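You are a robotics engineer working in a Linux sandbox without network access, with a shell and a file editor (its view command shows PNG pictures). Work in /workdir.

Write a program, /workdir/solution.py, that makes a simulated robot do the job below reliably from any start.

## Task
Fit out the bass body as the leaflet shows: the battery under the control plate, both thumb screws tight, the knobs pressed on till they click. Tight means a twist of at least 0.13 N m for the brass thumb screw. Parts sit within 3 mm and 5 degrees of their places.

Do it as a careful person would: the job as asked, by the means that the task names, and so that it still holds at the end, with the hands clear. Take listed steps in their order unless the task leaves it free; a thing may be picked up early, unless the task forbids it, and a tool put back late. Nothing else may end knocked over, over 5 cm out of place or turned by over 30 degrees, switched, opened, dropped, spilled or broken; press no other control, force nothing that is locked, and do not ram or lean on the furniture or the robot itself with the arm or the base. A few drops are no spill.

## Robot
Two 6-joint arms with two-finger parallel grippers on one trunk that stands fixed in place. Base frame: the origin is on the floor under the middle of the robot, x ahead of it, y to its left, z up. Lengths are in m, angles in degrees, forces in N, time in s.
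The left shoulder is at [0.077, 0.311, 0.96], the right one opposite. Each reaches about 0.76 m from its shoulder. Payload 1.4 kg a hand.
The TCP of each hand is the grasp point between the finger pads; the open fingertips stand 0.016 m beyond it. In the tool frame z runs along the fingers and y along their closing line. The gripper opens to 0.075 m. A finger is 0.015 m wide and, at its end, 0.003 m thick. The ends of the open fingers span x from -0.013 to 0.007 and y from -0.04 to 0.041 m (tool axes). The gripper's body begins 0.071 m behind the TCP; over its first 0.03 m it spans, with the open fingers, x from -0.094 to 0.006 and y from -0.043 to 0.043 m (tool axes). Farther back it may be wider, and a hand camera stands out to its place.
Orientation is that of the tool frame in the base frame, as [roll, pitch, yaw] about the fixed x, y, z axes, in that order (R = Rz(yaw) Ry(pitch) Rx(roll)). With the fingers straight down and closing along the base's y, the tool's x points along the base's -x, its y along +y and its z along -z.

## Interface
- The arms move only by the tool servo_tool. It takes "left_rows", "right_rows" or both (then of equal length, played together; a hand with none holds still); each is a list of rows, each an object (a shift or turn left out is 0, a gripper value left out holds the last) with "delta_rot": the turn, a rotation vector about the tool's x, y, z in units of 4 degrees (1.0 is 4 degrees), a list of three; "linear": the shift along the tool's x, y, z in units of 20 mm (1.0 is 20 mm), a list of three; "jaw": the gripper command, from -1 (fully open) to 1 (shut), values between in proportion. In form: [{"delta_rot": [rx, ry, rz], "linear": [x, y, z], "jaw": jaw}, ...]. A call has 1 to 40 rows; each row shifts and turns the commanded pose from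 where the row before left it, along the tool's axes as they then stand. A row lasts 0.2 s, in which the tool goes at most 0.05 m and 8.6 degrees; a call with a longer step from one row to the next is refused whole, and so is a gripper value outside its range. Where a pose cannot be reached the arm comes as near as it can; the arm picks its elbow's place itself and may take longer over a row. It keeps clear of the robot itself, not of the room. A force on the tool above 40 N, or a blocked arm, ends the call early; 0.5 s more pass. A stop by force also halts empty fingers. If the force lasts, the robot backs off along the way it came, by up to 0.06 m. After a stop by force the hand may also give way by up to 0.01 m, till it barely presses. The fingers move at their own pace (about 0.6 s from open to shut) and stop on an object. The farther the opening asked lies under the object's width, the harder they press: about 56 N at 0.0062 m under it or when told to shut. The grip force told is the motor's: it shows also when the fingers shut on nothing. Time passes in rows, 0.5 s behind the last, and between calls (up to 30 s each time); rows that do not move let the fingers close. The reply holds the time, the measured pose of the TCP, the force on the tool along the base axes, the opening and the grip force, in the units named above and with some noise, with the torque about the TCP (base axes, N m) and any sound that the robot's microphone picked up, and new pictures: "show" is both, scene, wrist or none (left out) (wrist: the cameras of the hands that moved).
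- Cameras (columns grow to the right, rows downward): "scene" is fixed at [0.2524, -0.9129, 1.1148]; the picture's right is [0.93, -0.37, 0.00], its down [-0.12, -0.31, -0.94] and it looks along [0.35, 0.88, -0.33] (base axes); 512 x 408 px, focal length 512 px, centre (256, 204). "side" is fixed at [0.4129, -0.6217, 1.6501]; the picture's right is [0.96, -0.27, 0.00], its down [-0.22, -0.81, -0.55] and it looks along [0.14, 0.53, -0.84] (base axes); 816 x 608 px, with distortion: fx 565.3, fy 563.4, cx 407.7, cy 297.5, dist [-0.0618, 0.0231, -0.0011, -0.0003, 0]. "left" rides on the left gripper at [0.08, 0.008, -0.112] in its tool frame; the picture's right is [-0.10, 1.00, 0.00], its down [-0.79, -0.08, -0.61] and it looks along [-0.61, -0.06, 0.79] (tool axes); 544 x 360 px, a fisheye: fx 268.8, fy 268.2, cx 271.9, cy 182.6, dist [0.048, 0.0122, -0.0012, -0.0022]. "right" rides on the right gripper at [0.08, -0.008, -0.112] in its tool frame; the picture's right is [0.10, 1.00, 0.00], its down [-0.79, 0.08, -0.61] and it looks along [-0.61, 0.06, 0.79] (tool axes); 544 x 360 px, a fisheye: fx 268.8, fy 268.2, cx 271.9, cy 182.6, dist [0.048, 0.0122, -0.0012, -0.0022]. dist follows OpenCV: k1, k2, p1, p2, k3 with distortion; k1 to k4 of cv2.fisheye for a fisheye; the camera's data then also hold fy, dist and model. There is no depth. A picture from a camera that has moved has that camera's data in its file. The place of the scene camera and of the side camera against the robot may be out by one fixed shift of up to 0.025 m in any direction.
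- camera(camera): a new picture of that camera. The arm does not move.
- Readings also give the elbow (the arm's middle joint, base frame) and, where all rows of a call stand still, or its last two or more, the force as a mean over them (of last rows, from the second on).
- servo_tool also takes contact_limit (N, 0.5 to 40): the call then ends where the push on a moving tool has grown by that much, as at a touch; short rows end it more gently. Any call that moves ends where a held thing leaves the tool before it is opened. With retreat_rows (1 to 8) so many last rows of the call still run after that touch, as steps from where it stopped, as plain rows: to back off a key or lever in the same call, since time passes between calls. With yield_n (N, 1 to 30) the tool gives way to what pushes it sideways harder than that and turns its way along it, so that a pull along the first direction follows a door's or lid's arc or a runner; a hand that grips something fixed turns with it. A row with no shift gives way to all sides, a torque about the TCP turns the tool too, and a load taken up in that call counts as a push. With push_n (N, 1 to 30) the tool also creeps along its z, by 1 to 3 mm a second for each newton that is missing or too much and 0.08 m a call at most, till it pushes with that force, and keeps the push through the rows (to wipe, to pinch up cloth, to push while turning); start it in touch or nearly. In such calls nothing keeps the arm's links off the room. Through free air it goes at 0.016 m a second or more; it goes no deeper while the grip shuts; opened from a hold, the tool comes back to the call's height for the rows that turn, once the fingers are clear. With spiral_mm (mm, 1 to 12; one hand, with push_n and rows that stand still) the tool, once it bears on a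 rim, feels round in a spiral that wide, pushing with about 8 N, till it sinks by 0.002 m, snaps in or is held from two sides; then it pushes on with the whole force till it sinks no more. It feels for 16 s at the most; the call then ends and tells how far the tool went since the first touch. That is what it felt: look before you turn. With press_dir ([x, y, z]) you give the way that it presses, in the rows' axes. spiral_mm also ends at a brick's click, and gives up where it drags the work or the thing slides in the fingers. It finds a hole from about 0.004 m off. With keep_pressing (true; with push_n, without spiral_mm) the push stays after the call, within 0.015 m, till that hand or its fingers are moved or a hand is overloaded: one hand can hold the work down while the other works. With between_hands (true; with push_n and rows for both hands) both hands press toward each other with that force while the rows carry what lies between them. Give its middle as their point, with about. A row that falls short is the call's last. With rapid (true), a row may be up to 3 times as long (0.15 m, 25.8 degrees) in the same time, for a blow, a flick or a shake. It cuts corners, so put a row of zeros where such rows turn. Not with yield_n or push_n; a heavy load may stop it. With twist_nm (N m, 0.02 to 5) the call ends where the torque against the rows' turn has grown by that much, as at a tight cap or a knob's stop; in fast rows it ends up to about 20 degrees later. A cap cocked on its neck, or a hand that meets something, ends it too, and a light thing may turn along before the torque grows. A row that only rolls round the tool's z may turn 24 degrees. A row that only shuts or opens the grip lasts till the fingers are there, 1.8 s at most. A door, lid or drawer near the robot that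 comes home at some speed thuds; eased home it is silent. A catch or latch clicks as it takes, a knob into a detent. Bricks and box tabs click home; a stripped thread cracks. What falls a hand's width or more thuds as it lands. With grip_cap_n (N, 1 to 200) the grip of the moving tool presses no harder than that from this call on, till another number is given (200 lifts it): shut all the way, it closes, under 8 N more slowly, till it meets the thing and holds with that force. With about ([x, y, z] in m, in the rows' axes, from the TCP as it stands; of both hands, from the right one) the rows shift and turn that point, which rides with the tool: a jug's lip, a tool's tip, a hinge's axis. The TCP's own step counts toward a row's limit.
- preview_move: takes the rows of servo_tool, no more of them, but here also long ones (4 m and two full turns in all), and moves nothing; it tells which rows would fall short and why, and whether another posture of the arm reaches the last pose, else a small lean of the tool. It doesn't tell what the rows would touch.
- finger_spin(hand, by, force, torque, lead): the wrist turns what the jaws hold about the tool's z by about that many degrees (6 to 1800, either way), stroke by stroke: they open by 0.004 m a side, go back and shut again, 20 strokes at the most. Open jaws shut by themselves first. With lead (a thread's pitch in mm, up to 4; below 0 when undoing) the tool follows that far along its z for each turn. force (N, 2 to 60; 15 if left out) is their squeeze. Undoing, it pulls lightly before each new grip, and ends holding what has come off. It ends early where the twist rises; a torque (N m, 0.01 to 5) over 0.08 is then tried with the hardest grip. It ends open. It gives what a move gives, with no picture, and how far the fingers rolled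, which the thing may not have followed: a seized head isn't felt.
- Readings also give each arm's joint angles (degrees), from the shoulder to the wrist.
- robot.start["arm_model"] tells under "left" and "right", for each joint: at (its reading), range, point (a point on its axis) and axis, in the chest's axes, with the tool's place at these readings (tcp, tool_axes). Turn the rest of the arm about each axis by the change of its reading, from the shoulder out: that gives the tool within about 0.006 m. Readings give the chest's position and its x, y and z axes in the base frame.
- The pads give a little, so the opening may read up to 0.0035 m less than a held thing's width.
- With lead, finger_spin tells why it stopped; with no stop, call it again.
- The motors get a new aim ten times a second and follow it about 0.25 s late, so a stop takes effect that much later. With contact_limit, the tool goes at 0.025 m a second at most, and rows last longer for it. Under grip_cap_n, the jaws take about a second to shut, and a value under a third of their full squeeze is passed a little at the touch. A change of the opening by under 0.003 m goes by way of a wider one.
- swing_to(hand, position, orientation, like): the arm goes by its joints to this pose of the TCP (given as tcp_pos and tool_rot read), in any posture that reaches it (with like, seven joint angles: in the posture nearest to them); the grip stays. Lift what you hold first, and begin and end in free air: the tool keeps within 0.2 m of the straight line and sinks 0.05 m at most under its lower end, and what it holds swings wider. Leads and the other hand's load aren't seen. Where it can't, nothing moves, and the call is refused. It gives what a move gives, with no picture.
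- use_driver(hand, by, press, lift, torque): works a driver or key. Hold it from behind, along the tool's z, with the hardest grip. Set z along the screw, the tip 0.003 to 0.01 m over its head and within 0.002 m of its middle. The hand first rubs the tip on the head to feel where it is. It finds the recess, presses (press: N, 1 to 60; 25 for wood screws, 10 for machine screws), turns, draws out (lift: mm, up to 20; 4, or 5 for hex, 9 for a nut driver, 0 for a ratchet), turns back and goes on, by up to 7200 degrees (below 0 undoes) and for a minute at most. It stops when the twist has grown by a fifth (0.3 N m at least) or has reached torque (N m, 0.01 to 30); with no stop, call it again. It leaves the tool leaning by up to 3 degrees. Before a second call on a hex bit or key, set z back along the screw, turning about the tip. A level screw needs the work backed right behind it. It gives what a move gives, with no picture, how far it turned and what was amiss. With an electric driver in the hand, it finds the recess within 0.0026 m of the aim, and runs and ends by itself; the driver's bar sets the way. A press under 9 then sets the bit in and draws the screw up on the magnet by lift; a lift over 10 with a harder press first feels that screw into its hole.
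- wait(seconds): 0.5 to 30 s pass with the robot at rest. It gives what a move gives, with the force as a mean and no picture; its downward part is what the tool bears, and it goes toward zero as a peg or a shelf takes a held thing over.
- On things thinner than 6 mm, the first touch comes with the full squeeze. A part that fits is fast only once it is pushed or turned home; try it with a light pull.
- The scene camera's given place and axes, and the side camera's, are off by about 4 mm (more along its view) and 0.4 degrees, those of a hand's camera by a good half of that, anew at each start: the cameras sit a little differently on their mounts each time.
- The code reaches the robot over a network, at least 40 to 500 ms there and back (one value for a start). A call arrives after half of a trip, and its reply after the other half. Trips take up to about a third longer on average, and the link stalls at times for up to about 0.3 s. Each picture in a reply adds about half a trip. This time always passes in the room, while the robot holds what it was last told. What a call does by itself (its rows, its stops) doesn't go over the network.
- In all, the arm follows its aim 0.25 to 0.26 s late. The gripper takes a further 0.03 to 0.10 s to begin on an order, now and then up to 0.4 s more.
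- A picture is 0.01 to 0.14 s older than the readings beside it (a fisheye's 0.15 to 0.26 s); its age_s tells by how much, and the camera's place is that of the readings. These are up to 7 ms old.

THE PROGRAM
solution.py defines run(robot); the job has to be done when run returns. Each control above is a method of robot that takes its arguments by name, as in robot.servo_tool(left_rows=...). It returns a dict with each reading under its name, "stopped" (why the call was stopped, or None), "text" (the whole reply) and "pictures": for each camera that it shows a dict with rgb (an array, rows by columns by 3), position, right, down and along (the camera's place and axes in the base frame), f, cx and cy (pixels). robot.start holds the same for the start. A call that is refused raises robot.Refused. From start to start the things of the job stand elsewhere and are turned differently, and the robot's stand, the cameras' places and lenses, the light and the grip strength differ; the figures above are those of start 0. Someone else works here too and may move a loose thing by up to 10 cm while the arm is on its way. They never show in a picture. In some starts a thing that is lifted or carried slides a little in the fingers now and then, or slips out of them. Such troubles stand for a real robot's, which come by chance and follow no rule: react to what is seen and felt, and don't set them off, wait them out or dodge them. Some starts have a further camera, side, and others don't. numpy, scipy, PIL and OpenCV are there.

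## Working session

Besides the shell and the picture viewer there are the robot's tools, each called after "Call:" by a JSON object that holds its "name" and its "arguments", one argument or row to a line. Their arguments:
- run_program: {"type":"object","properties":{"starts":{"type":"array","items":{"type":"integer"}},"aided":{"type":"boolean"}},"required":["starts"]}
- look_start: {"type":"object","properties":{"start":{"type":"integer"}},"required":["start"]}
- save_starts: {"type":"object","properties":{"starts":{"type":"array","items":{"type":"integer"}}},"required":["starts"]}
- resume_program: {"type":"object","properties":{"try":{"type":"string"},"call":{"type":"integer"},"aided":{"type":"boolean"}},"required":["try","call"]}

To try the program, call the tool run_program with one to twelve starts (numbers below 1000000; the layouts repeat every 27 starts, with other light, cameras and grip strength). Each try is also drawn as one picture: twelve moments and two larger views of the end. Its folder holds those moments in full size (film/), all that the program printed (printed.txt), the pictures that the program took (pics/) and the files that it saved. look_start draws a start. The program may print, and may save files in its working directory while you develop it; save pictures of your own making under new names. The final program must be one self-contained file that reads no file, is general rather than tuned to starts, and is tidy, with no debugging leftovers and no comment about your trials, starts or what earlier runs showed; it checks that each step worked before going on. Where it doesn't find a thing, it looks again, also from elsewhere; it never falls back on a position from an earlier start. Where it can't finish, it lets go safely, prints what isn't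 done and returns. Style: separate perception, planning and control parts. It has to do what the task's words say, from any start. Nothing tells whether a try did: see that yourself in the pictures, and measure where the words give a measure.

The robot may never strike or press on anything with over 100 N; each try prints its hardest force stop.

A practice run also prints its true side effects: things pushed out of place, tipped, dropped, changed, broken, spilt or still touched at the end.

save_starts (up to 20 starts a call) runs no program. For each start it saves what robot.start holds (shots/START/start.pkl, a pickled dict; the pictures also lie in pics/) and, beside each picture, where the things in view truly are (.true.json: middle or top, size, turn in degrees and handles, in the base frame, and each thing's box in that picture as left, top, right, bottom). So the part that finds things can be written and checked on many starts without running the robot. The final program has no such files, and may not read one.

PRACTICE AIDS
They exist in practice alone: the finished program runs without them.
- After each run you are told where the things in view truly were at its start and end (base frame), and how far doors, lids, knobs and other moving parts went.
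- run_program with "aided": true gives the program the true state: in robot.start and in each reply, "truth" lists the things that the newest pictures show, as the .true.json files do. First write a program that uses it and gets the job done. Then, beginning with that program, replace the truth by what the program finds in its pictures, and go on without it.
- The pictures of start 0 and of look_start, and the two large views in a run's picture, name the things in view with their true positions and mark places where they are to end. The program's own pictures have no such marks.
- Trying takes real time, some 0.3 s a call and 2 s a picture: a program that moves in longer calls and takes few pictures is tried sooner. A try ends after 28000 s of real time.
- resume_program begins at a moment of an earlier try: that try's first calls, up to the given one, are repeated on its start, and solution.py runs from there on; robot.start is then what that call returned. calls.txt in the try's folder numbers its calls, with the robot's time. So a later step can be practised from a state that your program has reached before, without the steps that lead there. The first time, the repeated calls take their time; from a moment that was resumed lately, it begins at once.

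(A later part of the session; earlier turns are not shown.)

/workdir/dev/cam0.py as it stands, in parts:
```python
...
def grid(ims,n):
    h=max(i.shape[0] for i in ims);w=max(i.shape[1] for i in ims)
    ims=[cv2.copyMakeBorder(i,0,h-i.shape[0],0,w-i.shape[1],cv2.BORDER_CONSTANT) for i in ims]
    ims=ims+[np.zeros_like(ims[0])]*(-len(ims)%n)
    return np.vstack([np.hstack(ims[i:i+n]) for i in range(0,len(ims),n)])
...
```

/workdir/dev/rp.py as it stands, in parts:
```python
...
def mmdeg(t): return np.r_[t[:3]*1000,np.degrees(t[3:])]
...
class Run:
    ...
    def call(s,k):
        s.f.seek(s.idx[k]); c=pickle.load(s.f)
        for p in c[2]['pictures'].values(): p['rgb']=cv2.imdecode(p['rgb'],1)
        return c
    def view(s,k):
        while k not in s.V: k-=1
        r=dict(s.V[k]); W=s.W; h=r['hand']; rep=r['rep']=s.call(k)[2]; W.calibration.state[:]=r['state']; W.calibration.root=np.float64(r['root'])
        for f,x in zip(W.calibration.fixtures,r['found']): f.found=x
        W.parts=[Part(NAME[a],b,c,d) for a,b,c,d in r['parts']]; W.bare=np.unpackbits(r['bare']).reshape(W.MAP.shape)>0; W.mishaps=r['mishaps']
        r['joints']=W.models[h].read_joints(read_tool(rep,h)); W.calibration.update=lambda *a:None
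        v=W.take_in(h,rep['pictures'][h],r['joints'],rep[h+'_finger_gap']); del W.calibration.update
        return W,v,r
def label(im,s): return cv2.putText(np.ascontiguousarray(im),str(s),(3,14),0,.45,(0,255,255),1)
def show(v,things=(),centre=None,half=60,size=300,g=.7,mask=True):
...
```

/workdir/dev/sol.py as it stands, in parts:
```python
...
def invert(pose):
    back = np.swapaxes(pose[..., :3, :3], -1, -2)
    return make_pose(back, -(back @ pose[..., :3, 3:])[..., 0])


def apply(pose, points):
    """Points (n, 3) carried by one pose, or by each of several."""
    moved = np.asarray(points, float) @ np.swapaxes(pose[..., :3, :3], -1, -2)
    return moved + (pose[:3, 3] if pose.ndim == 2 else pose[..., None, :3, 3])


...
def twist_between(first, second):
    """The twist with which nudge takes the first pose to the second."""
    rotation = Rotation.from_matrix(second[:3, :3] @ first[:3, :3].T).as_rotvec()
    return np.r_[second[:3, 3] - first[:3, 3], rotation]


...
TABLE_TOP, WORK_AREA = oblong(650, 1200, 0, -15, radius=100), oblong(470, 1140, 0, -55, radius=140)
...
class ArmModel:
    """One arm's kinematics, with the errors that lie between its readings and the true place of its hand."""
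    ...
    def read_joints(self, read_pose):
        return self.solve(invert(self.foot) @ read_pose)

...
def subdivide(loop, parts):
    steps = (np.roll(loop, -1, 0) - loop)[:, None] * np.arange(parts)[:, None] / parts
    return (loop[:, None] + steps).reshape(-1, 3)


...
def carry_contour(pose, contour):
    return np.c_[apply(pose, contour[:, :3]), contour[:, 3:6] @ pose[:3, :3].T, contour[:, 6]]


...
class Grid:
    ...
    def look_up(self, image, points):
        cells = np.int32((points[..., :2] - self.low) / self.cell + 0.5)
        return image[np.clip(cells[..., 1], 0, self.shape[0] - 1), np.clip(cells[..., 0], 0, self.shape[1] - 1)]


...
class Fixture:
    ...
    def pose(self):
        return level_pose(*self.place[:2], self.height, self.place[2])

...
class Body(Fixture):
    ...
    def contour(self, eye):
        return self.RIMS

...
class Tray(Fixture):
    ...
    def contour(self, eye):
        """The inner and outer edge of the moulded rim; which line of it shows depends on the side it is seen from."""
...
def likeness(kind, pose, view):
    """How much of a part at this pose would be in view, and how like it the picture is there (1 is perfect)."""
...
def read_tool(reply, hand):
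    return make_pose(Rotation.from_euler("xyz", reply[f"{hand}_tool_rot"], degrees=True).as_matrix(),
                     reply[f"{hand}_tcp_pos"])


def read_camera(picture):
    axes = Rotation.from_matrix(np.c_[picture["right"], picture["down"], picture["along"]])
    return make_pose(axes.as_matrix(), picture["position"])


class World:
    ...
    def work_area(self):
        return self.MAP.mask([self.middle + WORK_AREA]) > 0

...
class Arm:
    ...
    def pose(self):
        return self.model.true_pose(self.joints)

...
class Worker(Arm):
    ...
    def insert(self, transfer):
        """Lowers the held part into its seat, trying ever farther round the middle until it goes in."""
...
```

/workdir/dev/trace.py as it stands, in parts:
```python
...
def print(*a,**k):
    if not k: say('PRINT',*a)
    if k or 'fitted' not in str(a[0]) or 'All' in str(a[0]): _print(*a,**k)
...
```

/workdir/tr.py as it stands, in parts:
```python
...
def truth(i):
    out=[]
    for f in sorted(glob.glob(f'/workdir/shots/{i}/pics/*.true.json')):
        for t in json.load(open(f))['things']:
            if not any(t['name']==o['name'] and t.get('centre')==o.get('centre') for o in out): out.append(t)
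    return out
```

Call:
{"name": "run_program", "arguments": {
  "starts": [4,31,58,8,35,62,18,45,72,99],
  "aided": true
}}

```text
start 4: the program ran to its end; ended at 166 s after 71 calls; force stops 2, the hardest at 81 N; side effects: none; picture: runs/016_start4/film.png
truly, at the start (base frame, m): sunburst bass body middle [0.507, -0.057, 0.749], turned 177.0 degrees; long black pickup middle [0.553, 0.229, 0.737], turned 0.0 degrees; short cream pickup middle [0.242, 0.207, 0.732], turned 178.0 degrees; short cream pickup middle [0.264, 0.303, 0.732], turned -96.0 degrees; brass saddle middle [0.36, 0.161, 0.732], turned -76.0 degrees; brass saddle middle [0.338, 0.347, 0.727], turned 96.0 degrees; brass saddle middle [0.629, 0.253, 0.727], turned 68.0 degrees; brass saddle middle [0.435, 0.381, 0.727], turned 55.0 degrees; rosewood thumb rest middle [0.241, -0.361, 0.728], turned -78.0 degrees; blue block battery middle [0.37, -0.471, 0.728], turned 67.0 degrees; control plate middle [0.515, -0.399, 0.741], turned 22.0 degrees; brass thumb screw middle [0.479, -0.515, 0.73], turned -87.0 degrees; brass thumb screw middle [0.366, -0.382, 0.735], turned -54.0 degrees; black control knob middle [0.614, -0.311, 0.729], turned -145.0 degrees; black control knob middle [0.633, -0.263, 0.729], turned -96.0 degrees; black control knob middle [0.435, -0.281, 0.734], turned 127.0 degrees
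truly, at the end (base frame, m): sunburst bass body middle [0.548, -0.049, 0.749], turned 175.0 degrees; long black pickup middle [0.553, 0.229, 0.737], turned 0.0 degrees; short cream pickup middle [0.242, 0.207, 0.732], turned 178.0 degrees; short cream pickup middle [0.264, 0.303, 0.732], turned -96.0 degrees; brass saddle middle [0.36, 0.161, 0.732], turned -76.0 degrees; brass saddle middle [0.338, 0.347, 0.727], turned 96.0 degrees; brass saddle middle [0.629, 0.253, 0.727], turned 68.0 degrees; brass saddle middle [0.435, 0.381, 0.727], turned 55.0 degrees; rosewood thumb rest middle [0.241, -0.361, 0.728], turned -78.0 degrees; blue block battery middle [0.37, -0.471, 0.728], turned 67.0 degrees; control plate middle [0.515, -0.399, 0.741], turned 22.0 degrees; brass thumb screw middle [0.479, -0.515, 0.73], turned -87.0 degrees; brass thumb screw middle [0.366, -0.382, 0.735], turned -54.0 degrees; black control knob middle [0.614, -0.311, 0.729], turned -145.0 degrees; black control knob middle [0.633, -0.263, 0.729], turned -96.0 degrees; black control knob middle [0.435, -0.281, 0.734], turned 127.0 degrees
body (array([507., -57., 749.]), 177.0, 0) > (array([484., -56., 749.]), 179.0, 0) False
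stopped in row 5 (right hand): the force on the tool passed its limit at 40 N (the readings are from after the stop); the commanded pose is now the measured one
on the tool passed its limit at 81 N (the readings are from after the stop); the commanded pose is now the measured one

71 calls, cpu 11 s, wall 246 s

start 31: the program ran to its end; ended at 191 s after 76 calls; force stops 0; side effects: none; picture: runs/016_start31/film.png
truly, at the start (base frame, m): sunburst bass body middle [0.507, -0.057, 0.749], turned 177.0 degrees; long black pickup middle [0.553, 0.229, 0.737], turned 0.0 degrees; short cream pickup middle [0.242, 0.207, 0.732], turned 178.0 degrees; short cream pickup middle [0.264, 0.303, 0.732], turned -96.0 degrees; brass saddle middle [0.36, 0.161, 0.732], turned -76.0 degrees; brass saddle middle [0.338, 0.347, 0.727], turned 96.0 degrees; brass saddle middle [0.629, 0.253, 0.727], turned 68.0 degrees; brass saddle middle [0.435, 0.381, 0.727], turned 55.0 degrees; rosewood thumb rest middle [0.241, -0.361, 0.728], turned -78.0 degrees; blue block battery middle [0.37, -0.471, 0.728], turned 67.0 degrees; control plate middle [0.515, -0.399, 0.741], turned 22.0 degrees; brass thumb screw middle [0.479, -0.515, 0.73], turned -87.0 degrees; brass thumb screw middle [0.366, -0.382, 0.735], turned -54.0 degrees; black control knob middle [0.614, -0.311, 0.729], turned -145.0 degrees; black control knob middle [0.633, -0.263, 0.729], turned -96.0 degrees; black control knob middle [0.435, -0.281, 0.734], turned 127.0 degrees
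truly, at the end (base frame, m): sunburst bass body middle [0.549, -0.054, 0.749], turned 176.0 degrees; long black pickup middle [0.553, 0.229, 0.737], turned 0.0 degrees; short cream pickup middle [0.242, 0.207, 0.732], turned 178.0 degrees; short cream pickup middle [0.264, 0.303, 0.732], turned -96.0 degrees; brass saddle middle [0.36, 0.161, 0.732], turned -76.0 degrees; brass saddle middle [0.338, 0.347, 0.727], turned 96.0 degrees; brass saddle middle [0.629, 0.253, 0.727], turned 68.0 degrees; brass saddle middle [0.435, 0.381, 0.727], turned 55.0 degrees; rosewood thumb rest middle [0.241, -0.361, 0.728], turned -78.0 degrees; blue block battery middle [0.37, -0.471, 0.728], turned 67.0 degrees; control plate middle [0.515, -0.399, 0.741], turned 22.0 degrees; brass thumb screw middle [0.479, -0.515, 0.73], turned -87.0 degrees; brass thumb screw middle [0.366, -0.382, 0.735], turned -54.0 degrees; black control knob middle [0.614, -0.311, 0.729], turned -145.0 degrees; black control knob middle [0.633, -0.263, 0.729], turned -96.0 degrees; black control knob middle [0.435, -0.281, 0.734], turned 127.0 degrees
body (array([507., -57., 749.]), 177.0, 0) > (array([468., -54., 749.]), 180.0, 0) False
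body (array([468., -54., 749.]), 180.0, 0) > (array([549., -54., 749.]), 176.0, 0) False
76 calls, cpu 12 s, wall 292 s

start 58: the program ran to its end; ended at 191 s after 81 calls; force stops 0; side effects: none; picture: runs/016_start58/film.png
truly, at the start (base frame, m): sunburst bass body middle [0.507, -0.057, 0.749], turned 177.0 degrees; long black pickup middle [0.553, 0.229, 0.737], turned 0.0 degrees; short cream pickup middle [0.242, 0.207, 0.732], turned 178.0 degrees; short cream pickup middle [0.264, 0.303, 0.732], turned -96.0 degrees; brass saddle middle [0.36, 0.161, 0.732], turned -76.0 degrees; brass saddle middle [0.338, 0.347, 0.727], turned 96.0 degrees; brass saddle middle [0.629, 0.253, 0.727], turned 68.0 degrees; brass saddle middle [0.435, 0.381, 0.727], turned 55.0 degrees; rosewood thumb rest middle [0.241, -0.361, 0.728], turned -78.0 degrees; blue block battery middle [0.37, -0.471, 0.728], turned 67.0 degrees; control plate middle [0.515, -0.399, 0.741], turned 22.0 degrees; brass thumb screw middle [0.479, -0.515, 0.73], turned -87.0 degrees; brass thumb screw middle [0.366, -0.382, 0.735], turned -54.0 degrees; black control knob middle [0.614, -0.311, 0.729], turned -145.0 degrees; black control knob middle [0.633, -0.263, 0.729], turned -96.0 degrees; black control knob middle [0.435, -0.281, 0.734], turned 127.0 degrees
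truly, at the end (base frame, m): sunburst bass body middle [0.532, -0.051, 0.749], turned 176.0 degrees; long black pickup middle [0.553, 0.229, 0.737], turned 0.0 degrees; short cream pickup middle [0.242, 0.207, 0.732], turned 178.0 degrees; short cream pickup middle [0.264, 0.303, 0.732], turned -96.0 degrees; brass saddle middle [0.36, 0.161, 0.732], turned -76.0 degrees; brass saddle middle [0.338, 0.347, 0.727], turned 96.0 degrees; brass saddle middle [0.629, 0.253, 0.727], turned 68.0 degrees; brass saddle middle [0.435, 0.381, 0.727], turned 55.0 degrees; rosewood thumb rest middle [0.241, -0.361, 0.728], turned -78.0 degrees; blue block battery middle [0.37, -0.471, 0.728], turned 67.0 degrees; control plate middle [0.515, -0.399, 0.741], turned 22.0 degrees; brass thumb screw middle [0.479, -0.515, 0.73], turned -87.0 degrees; brass thumb screw middle [0.366, -0.382, 0.735], turned -54.0 degrees; black control knob middle [0.614, -0.311, 0.729], turned -145.0 degrees; black control knob middle [0.633, -0.263, 0.729], turned -96.0 degrees; black control knob middle [0.435, -0.281, 0.734], turned 127.0 degrees
body (array([507., -57., 749.]), 177.0, 0) > (array([407., -56., 749.]), -177.0, 0) False
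body (array([407., -56., 749.]), -177.0, 0) > (array([532., -51., 749.]), 176.0, 0) False
81 calls, cpu 13 s, wall 283 s

start 8: the program ran to its end; ended at 47 s after 17 calls; force stops 0; side effects: none; picture: runs/016_start8/film.png
truly, at the start (base frame, m): sunburst bass body middle [0.603, -0.005, 0.749], turned 0.0 degrees; long black pickup middle [0.777, 0.228, 0.732], turned 175.0 degrees; short cream pickup middle [0.567, 0.274, 0.737], turned 147.0 degrees; short cream pickup middle [0.366, 0.2, 0.732], turned 89.0 degrees; brass saddle middle [0.496, 0.236, 0.732], turned 110.0 degrees; brass saddle middle [0.339, 0.312, 0.727], turned -166.0 degrees; brass saddle middle [0.37, 0.25, 0.727], turned -83.0 degrees; brass saddle middle [0.457, 0.277, 0.732], turned -84.0 degrees; rosewood thumb rest middle [0.338, -0.304, 0.728], turned 112.0 degrees; blue block battery middle [0.516, -0.451, 0.728], turned 24.0 degrees; control plate middle [0.648, -0.303, 0.742], turned -91.0 degrees; brass thumb screw middle [0.47, -0.189, 0.73], turned 0.0 degrees; brass thumb screw middle [0.447, -0.346, 0.735], turned -47.0 degrees; black control knob middle [0.397, -0.257, 0.734], turned -157.0 degrees; black control knob middle [0.529, -0.333, 0.734], turned 82.0 degrees; black control knob middle [0.736, -0.335, 0.729], turned 41.0 degrees
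truly, at the end (base frame, m): sunburst bass body middle [0.603, -0.005, 0.749], turned 0.0 degrees; long black pickup middle [0.777, 0.228, 0.732], turned 175.0 degrees; short cream pickup middle [0.567, 0.274, 0.737], turned 147.0 degrees; short cream pickup middle [0.366, 0.2, 0.732], turned 89.0 degrees; brass saddle middle [0.496, 0.236, 0.732], turned 110.0 degrees; brass saddle middle [0.339, 0.312, 0.727], turned -166.0 degrees; brass saddle middle [0.37, 0.25, 0.727], turned -83.0 degrees; brass saddle middle [0.457, 0.277, 0.732], turned -84.0 degrees; rosewood thumb rest middle [0.338, -0.304, 0.728], turned 112.0 degrees; blue block battery middle [0.516, -0.451, 0.728], turned 24.0 degrees; control plate middle [0.648, -0.303, 0.742], turned -91.0 degrees; brass thumb screw middle [0.47, -0.189, 0.73], turned 0.0 degrees; brass thumb screw middle [0.447, -0.346, 0.735], turned -47.0 degrees; black control knob middle [0.397, -0.257, 0.734], turned -157.0 degrees; black control knob middle [0.529, -0.333, 0.734], turned 82.0 degrees; black control knob middle [0.736, -0.335, 0.729], turned 41.0 degrees
3,3])
                ~~~^^^^^^^^^^^^^^^^^^^^^^^^^^^^^^^^^^^^^^^^^^^^^^^^^
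ValueError: max() iterable argument is empty

17 calls, cpu 4 s, wall 87 s

start 35: the program ran to its end; ended at 45 s after 17 calls; force stops 0; side effects: none; picture: runs/016_start35/film.png
truly, at the start (base frame, m): sunburst bass body middle [0.603, -0.005, 0.749], turned 0.0 degrees; long black pickup middle [0.777, 0.228, 0.732], turned 175.0 degrees; short cream pickup middle [0.567, 0.274, 0.737], turned 147.0 degrees; short cream pickup middle [0.366, 0.2, 0.732], turned 89.0 degrees; brass saddle middle [0.496, 0.236, 0.732], turned 110.0 degrees; brass saddle middle [0.339, 0.312, 0.727], turned -166.0 degrees; brass saddle middle [0.37, 0.25, 0.727], turned -83.0 degrees; brass saddle middle [0.457, 0.277, 0.732], turned -84.0 degrees; rosewood thumb rest middle [0.338, -0.304, 0.728], turned 112.0 degrees; blue block battery middle [0.516, -0.451, 0.728], turned 24.0 degrees; control plate middle [0.648, -0.303, 0.742], turned -91.0 degrees; brass thumb screw middle [0.47, -0.189, 0.73], turned 0.0 degrees; brass thumb screw middle [0.447, -0.346, 0.735], turned -47.0 degrees; black control knob middle [0.397, -0.257, 0.734], turned -157.0 degrees; black control knob middle [0.529, -0.333, 0.734], turned 82.0 degrees; black control knob middle [0.736, -0.335, 0.729], turned 41.0 degrees
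truly, at the end (base frame, m): sunburst bass body middle [0.603, -0.005, 0.749], turned 0.0 degrees; long black pickup middle [0.777, 0.228, 0.732], turned 175.0 degrees; short cream pickup middle [0.567, 0.274, 0.737], turned 147.0 degrees; short cream pickup middle [0.366, 0.2, 0.732], turned 89.0 degrees; brass saddle middle [0.496, 0.236, 0.732], turned 110.0 degrees; brass saddle middle [0.339, 0.312, 0.727], turned -166.0 degrees; brass saddle middle [0.37, 0.25, 0.727], turned -83.0 degrees; brass saddle middle [0.457, 0.277, 0.732], turned -84.0 degrees; rosewood thumb rest middle [0.338, -0.304, 0.728], turned 112.0 degrees; blue block battery middle [0.516, -0.451, 0.728], turned 24.0 degrees; control plate middle [0.648, -0.303, 0.742], turned -91.0 degrees; brass thumb screw middle [0.47, -0.189, 0.73], turned 0.0 degrees; brass thumb screw middle [0.447, -0.346, 0.735], turned -47.0 degrees; black control knob middle [0.397, -0.257, 0.734], turned -157.0 degrees; black control knob middle [0.529, -0.333, 0.734], turned 82.0 degrees; black control knob middle [0.736, -0.335, 0.729], turned 41.0 degrees
3,3])
                ~~~^^^^^^^^^^^^^^^^^^^^^^^^^^^^^^^^^^^^^^^^^^^^^^^^^
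ValueError: max() iterable argument is empty

17 calls, cpu 5 s, wall 76 s

start 62: the program ran to its end; ended at 44 s after 17 calls; force stops 0; side effects: none; picture: runs/016_start62/film.png
truly, at the start (base frame, m): sunburst bass body middle [0.603, -0.005, 0.749], turned 0.0 degrees; long black pickup middle [0.777, 0.228, 0.732], turned 175.0 degrees; short cream pickup middle [0.567, 0.274, 0.737], turned 147.0 degrees; short cream pickup middle [0.366, 0.2, 0.732], turned 89.0 degrees; brass saddle middle [0.496, 0.236, 0.732], turned 110.0 degrees; brass saddle middle [0.339, 0.312, 0.727], turned -166.0 degrees; brass saddle middle [0.37, 0.25, 0.727], turned -83.0 degrees; brass saddle middle [0.457, 0.277, 0.732], turned -84.0 degrees; rosewood thumb rest middle [0.338, -0.304, 0.728], turned 112.0 degrees; blue block battery middle [0.516, -0.451, 0.728], turned 24.0 degrees; control plate middle [0.648, -0.303, 0.742], turned -91.0 degrees; brass thumb screw middle [0.47, -0.189, 0.73], turned 0.0 degrees; brass thumb screw middle [0.447, -0.346, 0.735], turned -47.0 degrees; black control knob middle [0.397, -0.257, 0.734], turned -157.0 degrees; black control knob middle [0.529, -0.333, 0.734], turned 82.0 degrees; black control knob middle [0.736, -0.335, 0.729], turned 41.0 degrees
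truly, at the end (base frame, m): sunburst bass body middle [0.603, -0.005, 0.749], turned 0.0 degrees; long black pickup middle [0.777, 0.228, 0.732], turned 175.0 degrees; short cream pickup middle [0.567, 0.274, 0.737], turned 147.0 degrees; short cream pickup middle [0.366, 0.2, 0.732], turned 89.0 degrees; brass saddle middle [0.496, 0.236, 0.732], turned 110.0 degrees; brass saddle middle [0.339, 0.312, 0.727], turned -166.0 degrees; brass saddle middle [0.37, 0.25, 0.727], turned -83.0 degrees; brass saddle middle [0.457, 0.277, 0.732], turned -84.0 degrees; rosewood thumb rest middle [0.338, -0.304, 0.728], turned 112.0 degrees; blue block battery middle [0.516, -0.451, 0.728], turned 24.0 degrees; control plate middle [0.648, -0.303, 0.742], turned -91.0 degrees; brass thumb screw middle [0.47, -0.189, 0.73], turned 0.0 degrees; brass thumb screw middle [0.447, -0.346, 0.735], turned -47.0 degrees; black control knob middle [0.397, -0.257, 0.734], turned -157.0 degrees; black control knob middle [0.529, -0.333, 0.734], turned 82.0 degrees; black control knob middle [0.736, -0.335, 0.729], turned 41.0 degrees
3,3])
                ~~~^^^^^^^^^^^^^^^^^^^^^^^^^^^^^^^^^^^^^^^^^^^^^^^^^
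ValueError: max() iterable argument is empty

17 calls, cpu 5 s, wall 78 s

start 18: the program ran to its end; ended at 97 s after 42 calls; force stops 0; side effects: none; picture: runs/016_start18/film.png
truly, at the start (base frame, m): sunburst bass body middle [0.605, -0.048, 0.749], turned -2.0 degrees; long black pickup middle [0.653, 0.229, 0.737], turned 0.0 degrees; short cream pickup middle [0.566, 0.241, 0.737], turned 167.0 degrees; short cream pickup middle [0.508, 0.253, 0.737], turned -7.0 degrees; brass saddle middle [0.732, 0.287, 0.727], turned -71.0 degrees; brass saddle middle [0.361, 0.36, 0.727], turned 141.0 degrees; brass saddle middle [0.376, 0.192, 0.727], turned -24.0 degrees; brass saddle middle [0.778, 0.153, 0.727], turned -177.0 degrees; rosewood thumb rest middle [0.35, -0.339, 0.728], turned -137.0 degrees; blue block battery middle [0.565, -0.382, 0.733], turned 180.0 degrees; control plate middle [0.656, -0.376, 0.742], turned 101.0 degrees; brass thumb screw middle [0.477, -0.472, 0.73], turned -125.0 degrees; brass thumb screw middle [0.783, -0.262, 0.73], turned 116.0 degrees; black control knob middle [0.411, -0.478, 0.729], turned -111.0 degrees; black control knob middle [0.557, -0.296, 0.734], turned 141.0 degrees; black control knob middle [0.493, -0.428, 0.734], turned 156.0 degrees
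truly, at the end (base frame, m): sunburst bass body middle [0.605, -0.048, 0.749], turned -2.0 degrees; long black pickup middle [0.653, 0.229, 0.737], turned 0.0 degrees; short cream pickup middle [0.566, 0.241, 0.737], turned 167.0 degrees; short cream pickup middle [0.508, 0.253, 0.737], turned -7.0 degrees; brass saddle middle [0.698, 0.287, 0.728], turned -71.0 degrees; brass saddle middle [0.361, 0.36, 0.727], turned 141.0 degrees; brass saddle middle [0.376, 0.192, 0.727], turned -24.0 degrees; brass saddle middle [0.778, 0.153, 0.727], turned -177.0 degrees; rosewood thumb rest middle [0.35, -0.339, 0.728], turned -137.0 degrees; blue block battery middle [0.565, -0.382, 0.733], turned 180.0 degrees; control plate middle [0.656, -0.376, 0.742], turned 101.0 degrees; brass thumb screw middle [0.477, -0.472, 0.73], turned -125.0 degrees; brass thumb screw middle [0.783, -0.262, 0.73], turned 116.0 degrees; black control knob middle [0.411, -0.478, 0.729], turned -111.0 degrees; black control knob middle [0.557, -0.296, 0.734], turned 141.0 degrees; black control knob middle [0.493, -0.428, 0.734], turned 156.0 degrees
saddle -90 0.012 (array([732., 287., 727.]), -71.0, 0) > (array([698., 287., 728.]), -71.0, 0)
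it isn't where it was seen
42 calls, cpu 5 s, wall 152 s

start 45: the program ran to its end; ended at 108 s after 42 calls; force stops 0; side effects: none; picture: runs/016_start45/film.png
truly, at the start (base frame, m): sunburst bass body middle [0.605, -0.048, 0.749], turned -2.0 degrees; long black pickup middle [0.653, 0.229, 0.737], turned 0.0 degrees; short cream pickup middle [0.566, 0.241, 0.737], turned 167.0 degrees; short cream pickup middle [0.508, 0.253, 0.737], turned -7.0 degrees; brass saddle middle [0.732, 0.287, 0.727], turned -71.0 degrees; brass saddle middle [0.361, 0.36, 0.727], turned 141.0 degrees; brass saddle middle [0.376, 0.192, 0.727], turned -24.0 degrees; brass saddle middle [0.778, 0.153, 0.727], turned -177.0 degrees; rosewood thumb rest middle [0.35, -0.339, 0.728], turned -137.0 degrees; blue block battery middle [0.565, -0.382, 0.733], turned 180.0 degrees; control plate middle [0.656, -0.376, 0.742], turned 101.0 degrees; brass thumb screw middle [0.477, -0.472, 0.73], turned -125.0 degrees; brass thumb screw middle [0.783, -0.262, 0.73], turned 116.0 degrees; black control knob middle [0.411, -0.478, 0.729], turned -111.0 degrees; black control knob middle [0.557, -0.296, 0.734], turned 141.0 degrees; black control knob middle [0.493, -0.428, 0.734], turned 156.0 degrees
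truly, at the end (base frame, m): sunburst bass body middle [0.605, -0.048, 0.749], turned -2.0 degrees; long black pickup middle [0.653, 0.229, 0.737], turned 0.0 degrees; short cream pickup middle [0.566, 0.241, 0.737], turned 167.0 degrees; short cream pickup middle [0.508, 0.253, 0.737], turned -7.0 degrees; brass saddle middle [0.692, 0.286, 0.728], turned -82.0 degrees; brass saddle middle [0.361, 0.36, 0.727], turned 141.0 degrees; brass saddle middle [0.376, 0.192, 0.727], turned -24.0 degrees; brass saddle middle [0.778, 0.153, 0.727], turned -177.0 degrees; rosewood thumb rest middle [0.35, -0.339, 0.728], turned -137.0 degrees; blue block battery middle [0.565, -0.382, 0.733], turned 180.0 degrees; control plate middle [0.656, -0.376, 0.742], turned 101.0 degrees; brass thumb screw middle [0.477, -0.472, 0.73], turned -125.0 degrees; brass thumb screw middle [0.783, -0.262, 0.73], turned 116.0 degrees; black control knob middle [0.411, -0.478, 0.729], turned -111.0 degrees; black control knob middle [0.557, -0.296, 0.734], turned 141.0 degrees; black control knob middle [0.493, -0.428, 0.734], turned 156.0 degrees
saddle -45 0.012 (array([732., 287., 727.]), -71.0, 0) > (array([692., 286., 728.]), -82.0, 0)
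it isn't where it was seen
42 calls, cpu 5 s, wall 178 s

start 72: the program ran to its end; ended at 97 s after 42 calls; force stops 0; side effects: none; picture: runs/016_start72/film.png
truly, at the start (base frame, m): sunburst bass body middle [0.605, -0.048, 0.749], turned -2.0 degrees; long black pickup middle [0.653, 0.229, 0.737], turned 0.0 degrees; short cream pickup middle [0.566, 0.241, 0.737], turned 167.0 degrees; short cream pickup middle [0.508, 0.253, 0.737], turned -7.0 degrees; brass saddle middle [0.732, 0.287, 0.727], turned -71.0 degrees; brass saddle middle [0.361, 0.36, 0.727], turned 141.0 degrees; brass saddle middle [0.376, 0.192, 0.727], turned -24.0 degrees; brass saddle middle [0.778, 0.153, 0.727], turned -177.0 degrees; rosewood thumb rest middle [0.35, -0.339, 0.728], turned -137.0 degrees; blue block battery middle [0.565, -0.382, 0.733], turned 180.0 degrees; control plate middle [0.656, -0.376, 0.742], turned 101.0 degrees; brass thumb screw middle [0.477, -0.472, 0.73], turned -125.0 degrees; brass thumb screw middle [0.783, -0.262, 0.73], turned 116.0 degrees; black control knob middle [0.411, -0.478, 0.729], turned -111.0 degrees; black control knob middle [0.557, -0.296, 0.734], turned 141.0 degrees; black control knob middle [0.493, -0.428, 0.734], turned 156.0 degrees
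truly, at the end (base frame, m): sunburst bass body middle [0.605, -0.048, 0.749], turned -2.0 degrees; long black pickup middle [0.619, 0.23, 0.737], turned -2.0 degrees; short cream pickup middle [0.565, 0.241, 0.737], turned 167.0 degrees; short cream pickup middle [0.507, 0.253, 0.737], turned -7.0 degrees; brass saddle middle [0.69, 0.292, 0.727], turned -91.0 degrees; brass saddle middle [0.361, 0.36, 0.727], turned 141.0 degrees; brass saddle middle [0.376, 0.192, 0.727], turned -24.0 degrees; brass saddle middle [0.778, 0.153, 0.727], turned -177.0 degrees; rosewood thumb rest middle [0.35, -0.339, 0.728], turned -137.0 degrees; blue block battery middle [0.565, -0.382, 0.733], turned 180.0 degrees; control plate middle [0.656, -0.376, 0.742], turned 101.0 degrees; brass thumb screw middle [0.477, -0.472, 0.73], turned -125.0 degrees; brass thumb screw middle [0.783, -0.262, 0.73], turned 116.0 degrees; black control knob middle [0.411, -0.478, 0.729], turned -111.0 degrees; black control knob middle [0.557, -0.296, 0.734], turned 141.0 degrees; black control knob middle [0.493, -0.428, 0.734], turned 156.0 degrees
saddle -105 0.05 (array([732., 287., 727.]), -71.0, 0) > (array([690., 292., 727.]), -91.0, 90)
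it isn't where it was seen
42 calls, cpu 5 s, wall 155 s

start 99: the program ran to its end; ended at 135 s after 59 calls; force stops 0; side effects: none; picture: runs/016_start99/film.png
truly, at the start (base frame, m): sunburst bass body middle [0.605, -0.048, 0.749], turned -2.0 degrees; long black pickup middle [0.653, 0.229, 0.737], turned 0.0 degrees; short cream pickup middle [0.566, 0.241, 0.737], turned 167.0 degrees; short cream pickup middle [0.508, 0.253, 0.737], turned -7.0 degrees; brass saddle middle [0.732, 0.287, 0.727], turned -71.0 degrees; brass saddle middle [0.361, 0.36, 0.727], turned 141.0 degrees; brass saddle middle [0.376, 0.192, 0.727], turned -24.0 degrees; brass saddle middle [0.778, 0.153, 0.727], turned -177.0 degrees; rosewood thumb rest middle [0.35, -0.339, 0.728], turned -137.0 degrees; blue block battery middle [0.565, -0.382, 0.733], turned 180.0 degrees; control plate middle [0.656, -0.376, 0.742], turned 101.0 degrees; brass thumb screw middle [0.477, -0.472, 0.73], turned -125.0 degrees; brass thumb screw middle [0.783, -0.262, 0.73], turned 116.0 degrees; black control knob middle [0.411, -0.478, 0.729], turned -111.0 degrees; black control knob middle [0.557, -0.296, 0.734], turned 141.0 degrees; black control knob middle [0.493, -0.428, 0.734], turned 156.0 degrees
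truly, at the end (base frame, m): sunburst bass body middle [0.605, -0.048, 0.749], turned -2.0 degrees; long black pickup middle [0.653, 0.229, 0.737], turned 0.0 degrees; short cream pickup middle [0.566, 0.241, 0.737], turned 167.0 degrees; short cream pickup middle [0.508, 0.253, 0.737], turned -7.0 degrees; brass saddle middle [0.732, 0.287, 0.727], turned -71.0 degrees; brass saddle middle [0.361, 0.36, 0.727], turned 141.0 degrees; brass saddle middle [0.376, 0.192, 0.727], turned -24.0 degrees; brass saddle middle [0.778, 0.153, 0.727], turned -177.0 degrees; rosewood thumb rest middle [0.35, -0.339, 0.728], turned -137.0 degrees; blue block battery middle [0.565, -0.382, 0.733], turned 180.0 degrees; control plate middle [0.653, -0.373, 0.742], turned 116.0 degrees; brass thumb screw middle [0.477, -0.472, 0.73], turned -125.0 degrees; brass thumb screw middle [0.712, -0.263, 0.727], turned 105.0 degrees; black control knob middle [0.411, -0.478, 0.729], turned -111.0 degrees; black control knob middle [0.557, -0.296, 0.734], turned 141.0 degrees; black control knob middle [0.493, -0.428, 0.734], turned 156.0 degrees
screw -90 0.012 (array([ 783., -262.,  730.]), 116.0, 0) > (array([ 752., -263.,  727.]), 106.0, 52)
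screw -90 0.03 (array([ 752., -263.,  727.]), 106.0, 52) > (array([ 712., -263.,  727.]), 105.0, 53)
59 calls, cpu 14 s, wall 230 s
```

```bash
cd /workdir; for s in 4 58; do echo -- $s; W=150 ./tt 016 $s 'PUSH|push|!|descend'; done; W=130 ./tt 016 99 'PUSH|push'; W=400 ./tt 016 18 SURVEY;  W=400 ./tt 016 8 SURVEY; cd dev; python rp.py 016 full 8:9,13 18:13
```

```text
-- 4
33 PUSH right r0.50 t0 j6:-69 m21 [-96.8 -25.2 0. ]
41 descend [0.2 -0.9 0.4] trim [-0.4 -0.3 -2.7]
42 push [-0.3 -0.1 1.3] [1.2, 0.1, -0.3] gap0.2
43 push [10.4 0.5 -0.3] [4.5, 0.7, 0.1] gap0.2
44 push [26.2 1.5 0.1] [6.6, 1.0, -1.9] gap0.2
45 push [26.8 2.6 6.1] [8.9, 0.8, -1.7] gap0.2
46 push [-31.8 -0.7 2.8] [-1.3, -1.6, 0.8] gap0.2
47 push [-15.3 -2.2 1.1] [-0.6, -1.5, 0.5] gap0.2
48 push [-8.2 -3.5 -4.3] [1.3, 1.7, 0.1] gap0.2
49 push [-3.4 -2.3 -4.6] [2.1, 2.3, -1.0] gap0.2
50 push [-2.8 -0.5 -4.8] [1.8, 1.9, -2.1] gap0.2
54 PUSH right r0.42 t15 j6:-80 m37 [-86.4 -46.9 -18.3]
62 descend [0. 0.4 0.4] trim [-1.2 1.5 -1.8]
63 push [0.7 1.2 1. ] [0.3, -0.9, 1.4] gap0.0
64 push [-8.6 0.6 -0.4] [-3.4, -1.0, 2.0] gap0.0
65 push [-26. -0.6 -0.4] [-7.2, 0.0, 4.5] gap0.0
66 push [-43.1 -1.5 -0.2] [-10.8, -0.6, 7.6] gap0.0
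67 push [-39.7 -0.4 -0. ] [-19.1, -3.8, 6.3] gap0.0
68 push [-35.5 1.9 0.1] [-14.2, -1.1, 7.5] gap0.0
69 push [-35.8 3.7 0.6] [-13.1, -0.4, 6.1] gap0.0
70 ! servo_tool {'stopped': 'stopped in row 5 (right hand): the force on the tool passed its limit at 40 N (the readings are from after the stop); the
71 ! servo_tool {'stopped': 'stopped in row 3 (right hand): the force on the tool passed its limit at 81 N (the readings are from after the stop); the
-- 58
33 PUSH right r0.50 t0 j6:-69 m22 [-96.8 -25.1 0. ]
41 descend [-0.3 0.7 -0.1] trim [-1.3 0.9 -1.2]
42 push [-1.2 1.5 20. ] [-3.7, -3.1, 6.7] gap0.0
43 push [15.2 2.2 20.3] [2.4, 1.0, 5.9] gap0.0
44 push [26.7 2.9 20. ] [6.4, 0.7, 5.4] gap0.0
45 push [36.8 5.1 21.1] [10.1, -0.8, 1.4] gap0.0
46 push [23.8 9.2 24.7] [9.0, -2.5, 2.6] gap0.0
47 push [23.9 10.2 27. ] [11.2, 0.1, 4.0] gap0.0
48 push [25.8 10. 27.9] [11.9, 2.2, 2.7] gap0.0
49 push [26.7 8. 27.7] [10.0, 1.4, 3.8] gap0.0
50 push [27.9 8.5 27.9] [13.2, 1.1, 2.5] gap0.0
54 PUSH right r0.36 t0 j6:-44 m51 [-100. -1.3 0. ]
67 descend [-0.9 0.2 -1.9] trim [1. 1.3 -2.2]
68 push [0.7 1.6 16.4] [-1.8, -2.6, 10.4] gap0.4
69 push [-14.2 0.1 16.6] [-3.5, -0.1, 10.0] gap0.4
70 push [-27.3 -1.1 16.7] [-7.7, 0.1, 13.5] gap0.4
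71 push [-44.6 -2.4 17.4] [-14.4, 0.5, 11.0] gap0.4
72 push [-33. -3.5 18.2] [-14.2, -0.8, 8.1] gap0.4
73 push [-34.4 -2.1 18.5] [-14.0, -1.3, 9.3] gap0.4
74 push [-33.6 1.1 18.8] [-14.1, -1.2, 8.6] gap0.4
75 push [-0.4 13.3 23.9] [-20.5, -8.7, 10.5] gap0.4
76 push [-10.7 10.6 18.5] [-14.6, 0.4, 9.1] gap0.4
22 PUSH right r0.71 t55 j6:91 m20 [1.9 81.7 34.8 6.4 7.6 91.8]
34 push [4.7 1.6 9.6] [-13.7, -1.8, 5.4] gap0.0
35 push [5.8 -0.2 10.8] [3.6, -0.3, -0.5] gap0.0
36 push [2.3 1.4 11.4] [3.7, 0.4, -0.1] gap0.0
45 PUSH right r0.68 t45 j6:92 m23 [1.5 76.1 37.8 18.9 6.5 92.6]
52 push [10.6 1. 18.4] [7.7, -0.6, -0.2] gap0.0
53 push [8.4 0.1 17.9] [3.7, 0.2, 1.5] gap0.0
54 push [6.2 0.5 19. ] [4.8, -0.1, 1.0] gap0.0
17 SURVEY left True [483.3 -39.6 -1.9] [545.8 228.8 -0.1] saddle(372,192,727 y156 t0 s0.90) saddle(730,286,727 y106 t0 s0.86) cream(505,253,736 y173 t0 s0.97) cream(563,240,736 y166 t0 s0.88) long(649,228,737 y0 t0 s0.92) saddle(357,362,727 y137 t0 s0.85)
17 SURVEY left True [490.7 3.5 0.4] [552.5 282.2 0.3] saddle(373,251,727 y93 t0 s0.96) saddle(460,279,732 y97 t0 s0.85) saddle(342,312,727 y14 t0 s0.98) saddle(500,239,732 y109 t0 s0.97) cream(571,277,736 y147 t0 s0.93)
```

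View /workdir/v/a.png

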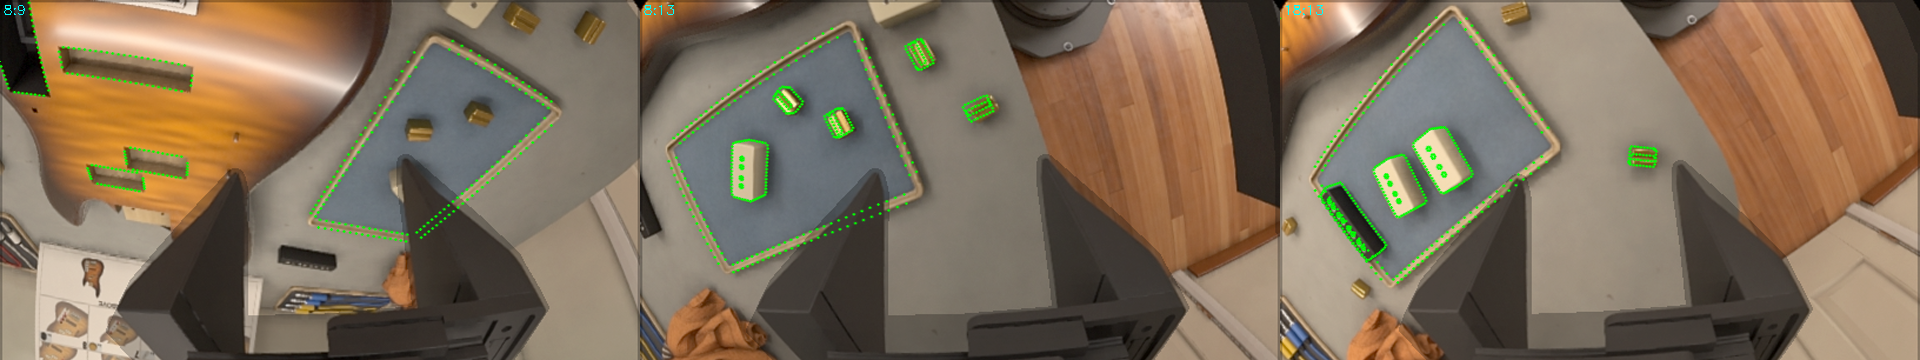

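```bash
cd /workdir && for s in 8 35 62 18; do echo -- $s; W=130 ./tt 016 $s 'look' | head -7; done; cd dev; cat > n.py <<'EOF'
from rp import *
np.set_printoptions(suppress=True,precision=1,linewidth=200)
for s in (8,35,62):
    R=Run('016',s); st=R.V[max(R.V)]['state'][:36].reshape(6,6); print(s,((st-ArmModel.ERROR_MEAN)/(ArmModel.ERROR_SPREAD+1e-9))[:5].ravel())
    p=R.call(0)[2]; print('  mount',mmdeg(twist_between(invert(read_tool(p,'left'))@read_camera(p['pictures']['left']),R.W.mounts['left'])),{k:v for k,v in p['pictures']['left'].items() if k in('f','fy','cx','cy','dist')})
EOF
python n.py
```

```text
-- 8
5 look l 151/158 | MOVED [491.6 -0.7 -0.6 0. 0. 0. 0. 0. 0. ]
7 look l 156/157 | 156/157 32/143 | 
9 look l 149/150 | 149/150 140/144 | MOVED [-0.2 2.3 0.6 554.8 277.7 -0.3 0. 0. 0. ]
11 look l 172/175 165/168 | MOVED [-0.9 2.3 0.6 -2.2 3.3 0.6 0. 0. 0. ]
13 look l 0/0 140/146 | 
15 look l 167/173 113/113 | 
17 look l 0/0 42/52 | 
-- 35
5 look l 172/173 | MOVED [490. -2. -1.3 0. 0. 0. 0. 0. 0. ]
7 look l 164/164 | 164/164 65/101 | 
9 look l 148/149 | 148/149 144/146 | MOVED [-0.3 3.3 1.4 552.2 279. 0.6 0. 0. 0. ]
11 look l 172/175 162/168 | 
13 look l 0/0 150/151 | 
15 look l 158/173 112/112 | 
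17 look l 0/0 52/62 | 
-- 62
5 look l 166/168 | MOVED [490.4 -0.3 -1.2 0. 0. 0. 0. 0. 0. ]
7 look l 163/164 | 163/164 33/145 | 
9 look l 149/150 | 148/150 118/146 | MOVED [-0.1 1.6 0.6 553. 278.2 0.2 0. 0. 0. ]
11 look l 171/174 159/168 | 
13 look l 0/0 139/152 | 
15 look l 168/173 113/113 | 
17 look l 0/0 52/64 | 
-- 18
5 look l 162/170 | MOVED [484.3 -43. -1. 0. 0. 0. 0. 0. 0. ]
7 look l 150/155 | 150/155 27/132 | MOVED [-0.5 0.2 -3.5 0. 0. 0. 0. 0. 0. ]
9 look l 112/119 | 112/119 125/149 | MOVED [-0.5 2.2 0.5 546. 227.8 -0.6 0. 0. 0. ]
11 look l 148/152 131/132 | 
13 look l 0/0 128/133 | 
15 look l 157/166 78/101 | 
17 look l 18/21 22/41 | 
8 [ 0.  -0.  -0.2  0.2  0.   0.  -0.1  0.1  0.1  0.2 -0.6 -0.   0.2 -1.2  0.4 -1.1 -0.3 -0.3  0.   0.4  0.3 -0.1  0.4 -0.   0.   0.   0.  -0.4  0.9 -0.1]
  mount [-5.1 -0.6  1.5  0.1 -0.  -0.1] {'f': 268.8, 'cx': 271.9, 'cy': 182.6, 'fy': 268.2, 'dist': array([ 0.,  0., -0., -0.])}
35 [ 0.  -0.  -0.3  0.3  0.2  0.  -0.1  0.1  0.2  0.1 -0.9 -0.1 -0.  -1.4  0.4 -1.1 -0.3 -0.3  0.   0.2  0.6 -0.4  0.3 -0.   0.   0.   0.  -0.6  1.  -0.1]
  mount [-5.4 -4.4  6.1  0.1  0.   0. ] {'f': 268.8, 'cx': 271.9, 'cy': 182.6, 'fy': 268.2, 'dist': array([ 0.,  0., -0., -0.])}
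62 [-0.  -0.  -0.1  0.3  0.   0.  -0.3 -0.1 -0.1  0.3 -0.5 -0.  -0.  -1.4  0.6 -1.2 -0.3 -0.2  0.   0.4  0.7 -0.3  0.4 -0.   0.   0.   0.  -0.3  1.1 -0. ]
  mount [-2.5 -1.4  2.6  0.1  0.  -0.1] {'f': 268.8, 'cx': 271.9, 'cy': 182.6, 'fy': 268.2, 'dist': array([ 0.,  0., -0., -0.])}
```

```bash
cd /workdir/dev; sed -i "s/W.mishaps=r\['mishaps'\]/W.mishaps=r['mishaps']; W.middle=np.r_[apply(W.body.pose,BODY_MIDDLE)[:2],TABLE]/" rp.py; cat > n.py <<'EOF'
from rp import *
ims=[]
for s,k in ((8,13),(35,13)):
    R=Run('016',s); W,v,r=R.view(k); print(mmdeg(twist_between(v.pose,r['pose'])))
    f=W.trays['left']; ims.append(label(show(v,[carry_contour(f.pose,f.contour(apply(invert(f.pose),v.eye)))],f.pose[:3,3],125,600),f'{s}:{k}'))
wr('a',grid(ims,2))
EOF
python n.py
```

```text
[0. 0. 0. 0. 0. 0.]
[0. 0. 0. 0. 0. 0.]
```

View /workdir/v/a.png

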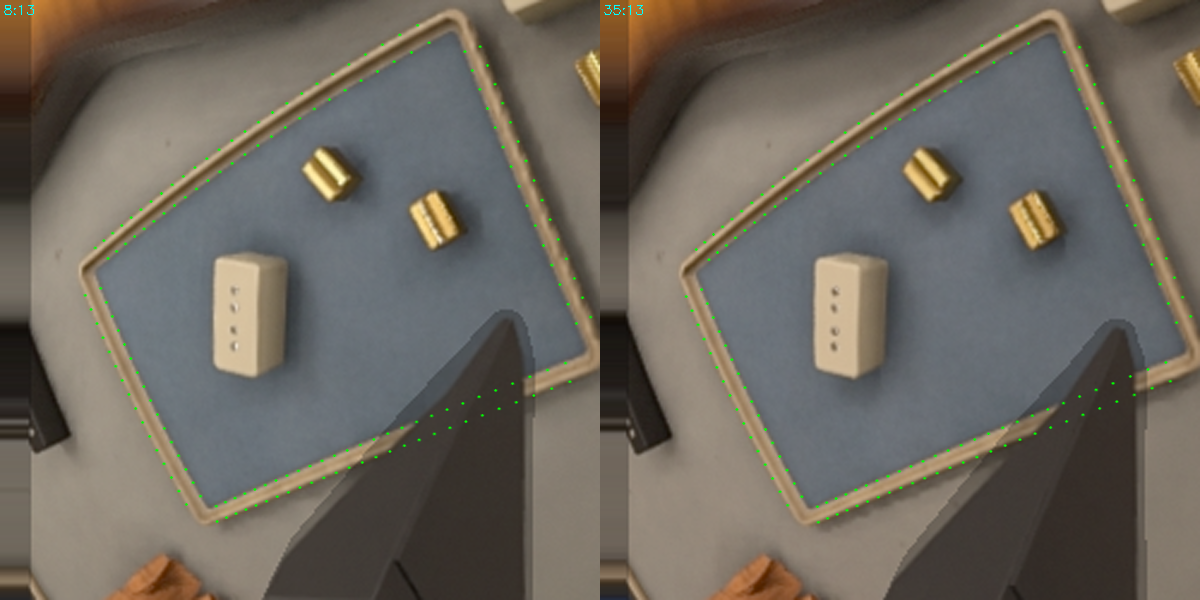

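```bash
cd /workdir/dev; cat > n.py <<'EOF'
from rp import *
np.set_printoptions(suppress=True,precision=1,linewidth=200)
for s,ks in ((4,range(66,72)),(58,(42,45,48,50,68,71,74,75,76))):
    R=Run('016',s)
    for k in ks:
        r=R.call(k)[2]; print(s,k,R.W.models['right'].read_joints(read_tool(r,'right')),r['right_tcp_pos'],r['right_tool_rot'],r['right_wrist_force'],[t['centre'][0] for t in r.get('truth') or [] if 'body' in t['name']])
EOF
python n.py
```

```text
4 66 [ 34.3  48.3  70.3  58.5 -16.8 -83.9] [0.4253, -0.0435, 0.7691] [-178.8, 17.0, -61.2] [-10.8, -0.6, 7.6] [0.484]
4 67 [ 31.9  57.3  53.3  71.9 -19.1 -85.9] [0.4476, -0.0434, 0.7685] [176.0, 18.8, -63.2] [-19.1, -3.8, 6.3] [0.505]
4 68 [ 30.7  63.8  40.7  78.6 -19.1 -87.2] [0.4713, -0.0412, 0.7687] [175.8, 18.9, -63.4] [-14.2, -1.1, 7.5] [0.527]
4 69 [ 29.7  70.1  27.9  85.1 -19.2 -88.1] [0.4905, -0.0395, 0.7693] [176.0, 19.1, -63.4] [-13.1, -0.4, 6.1] [0.545]
4 70 [ 29.4  75.7  16.3  91.7 -20.8 -84.7] [0.4943, -0.0349, 0.7726] [174.2, 20.3, -67.6] [-10.8, -4.2, 1.8] [0.549]
4 71 [ 30.2  73.5  21.5  92.3 -22.6 -72.1] [0.4625, -0.0367, 0.7734] [165.5, 18.9, -81.6] [8.9, 6.9, 1.0] [0.548]
58 42 [ 35.5  66.6  36.4  73.4  -0.9 -69.8] [0.4959, -0.0367, 0.7662] [-177.0, 2.1, -74.6] [-3.7, -3.1, 6.7] [0.507]
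58 45 [ 38.8  51.4  67.4  45.7   4.4 -65.7] [0.4774, -0.0323, 0.77] [-164.1, 2.4, -75.8] [10.1, -0.8, 1.4] [0.502]
58 48 [ 45.4  38.9  90.1  31.5   6.2 -60.1] [0.4087, -0.0263, 0.7779] [-160.0, 4.5, -74.8] [11.9, 2.2, 2.7] [0.443]
58 50 [ 48.9  33.7  99.6  25.9   6.7 -56.9] [0.3724, -0.0273, 0.7782] [-159.0, 5.9, -74.4] [13.2, 1.1, 2.5] [0.409]
58 68 [ 47.1  40.9  87.3  48.6  -1.3 -44.2] [0.3337, -0.0451, 0.7614] [-178.7, 3.2, -88.6] [-1.8, -2.6, 10.4] [0.407]
58 71 [ 42.2  52.5  67.4  69.8  -8.8 -49.9] [0.3462, -0.0508, 0.7601] [167.0, 0.4, -88.6] [-14.4, 0.5, 11.0] [0.407]
58 74 [ 36.7  72.2  29.   92.6  -8.7 -54.8] [0.4161, -0.048, 0.7608] [163.8, -1.0, -89.5] [-14.1, -1.2, 8.6] [0.473]
58 75 [ 34.9  76.1  17.1  90.4  -6.5 -54.9] [0.4697, -0.0353, 0.7681] [173.3, 3.2, -90.6] [-20.5, -8.7, 10.5] [0.519]
58 76 [ 34.2  77.1  16.   89.6  -6.4 -57.7] [0.479, -0.038, 0.7629] [174.2, 3.9, -88.5] [-14.6, 0.4, 9.1] [0.532]
```

```bash
cd /workdir; W=200 ./tt 016 18 'inspect|look|found|PRINT' | tail -8; cd dev; cat > n.py <<'EOF'
from rp import *
ims=[]
R=Run('016',18)
for k in sorted(R.V)[-2:]:
    W,v,r=R.view(k); p=max(W.parts,key=lambda p:p.pose[0,3]); print(p.pose[:3,3],W.middle,likeness(p.kind,p.pose,v),W.MAP.look_up(W.work_area(),p.pose[:3,3]))
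    ims.append(label(show(v,[(p.kind,p.pose),subdivide(W.middle+WORK_AREA,40)],size=640)[:360],k))
wr('a',grid(ims,2))
import sys; sys.path.insert(0,'..'); from tr import truth
D=np.array([np.subtract(t['centre'],T[0]['centre'])[:2] for n in range(27) for T in [sorted(truth(n),key=lambda t:'body' not in t['name'])] for t in T[1:]]); print(np.round(D[np.argsort(D[:,0])[[0,1,2,-4,-3,-2,-1]]],3).tolist())
EOF
python n.py
```

```text
17 == inspect saddle(730,286,727 y106 t0 s0.86)
20 look l 0/0 13/19 | 
22 look l 0/0 5/9 | 
22 found saddle(729,287,727 y108 t0 s0.96) TRUE [-0.4 -0.7 -0.6] yaw+0 tilt0 z0.727
24 look l 0/0 39/43 | 
40 look l 0/0 12/16 | 
40 == inspect saddle(774,152,727 y3 t0 s0.91)
41 PRINT it isn't where it was seen
[0.77 0.15 0.73] [ 0.6  -0.05  0.72] (0.0, 0.0) True
[0.77 0.15 0.73] [ 0.6  -0.05  0.72] (np.float64(1.0), np.float64(0.6478466987609863)) True
[[-0.276, -0.214], [-0.275, 0.376], [-0.273, -0.244], [0.202, 0.226], [0.204, 0.217], [0.208, 0.252], [0.211, 0.302]]
```

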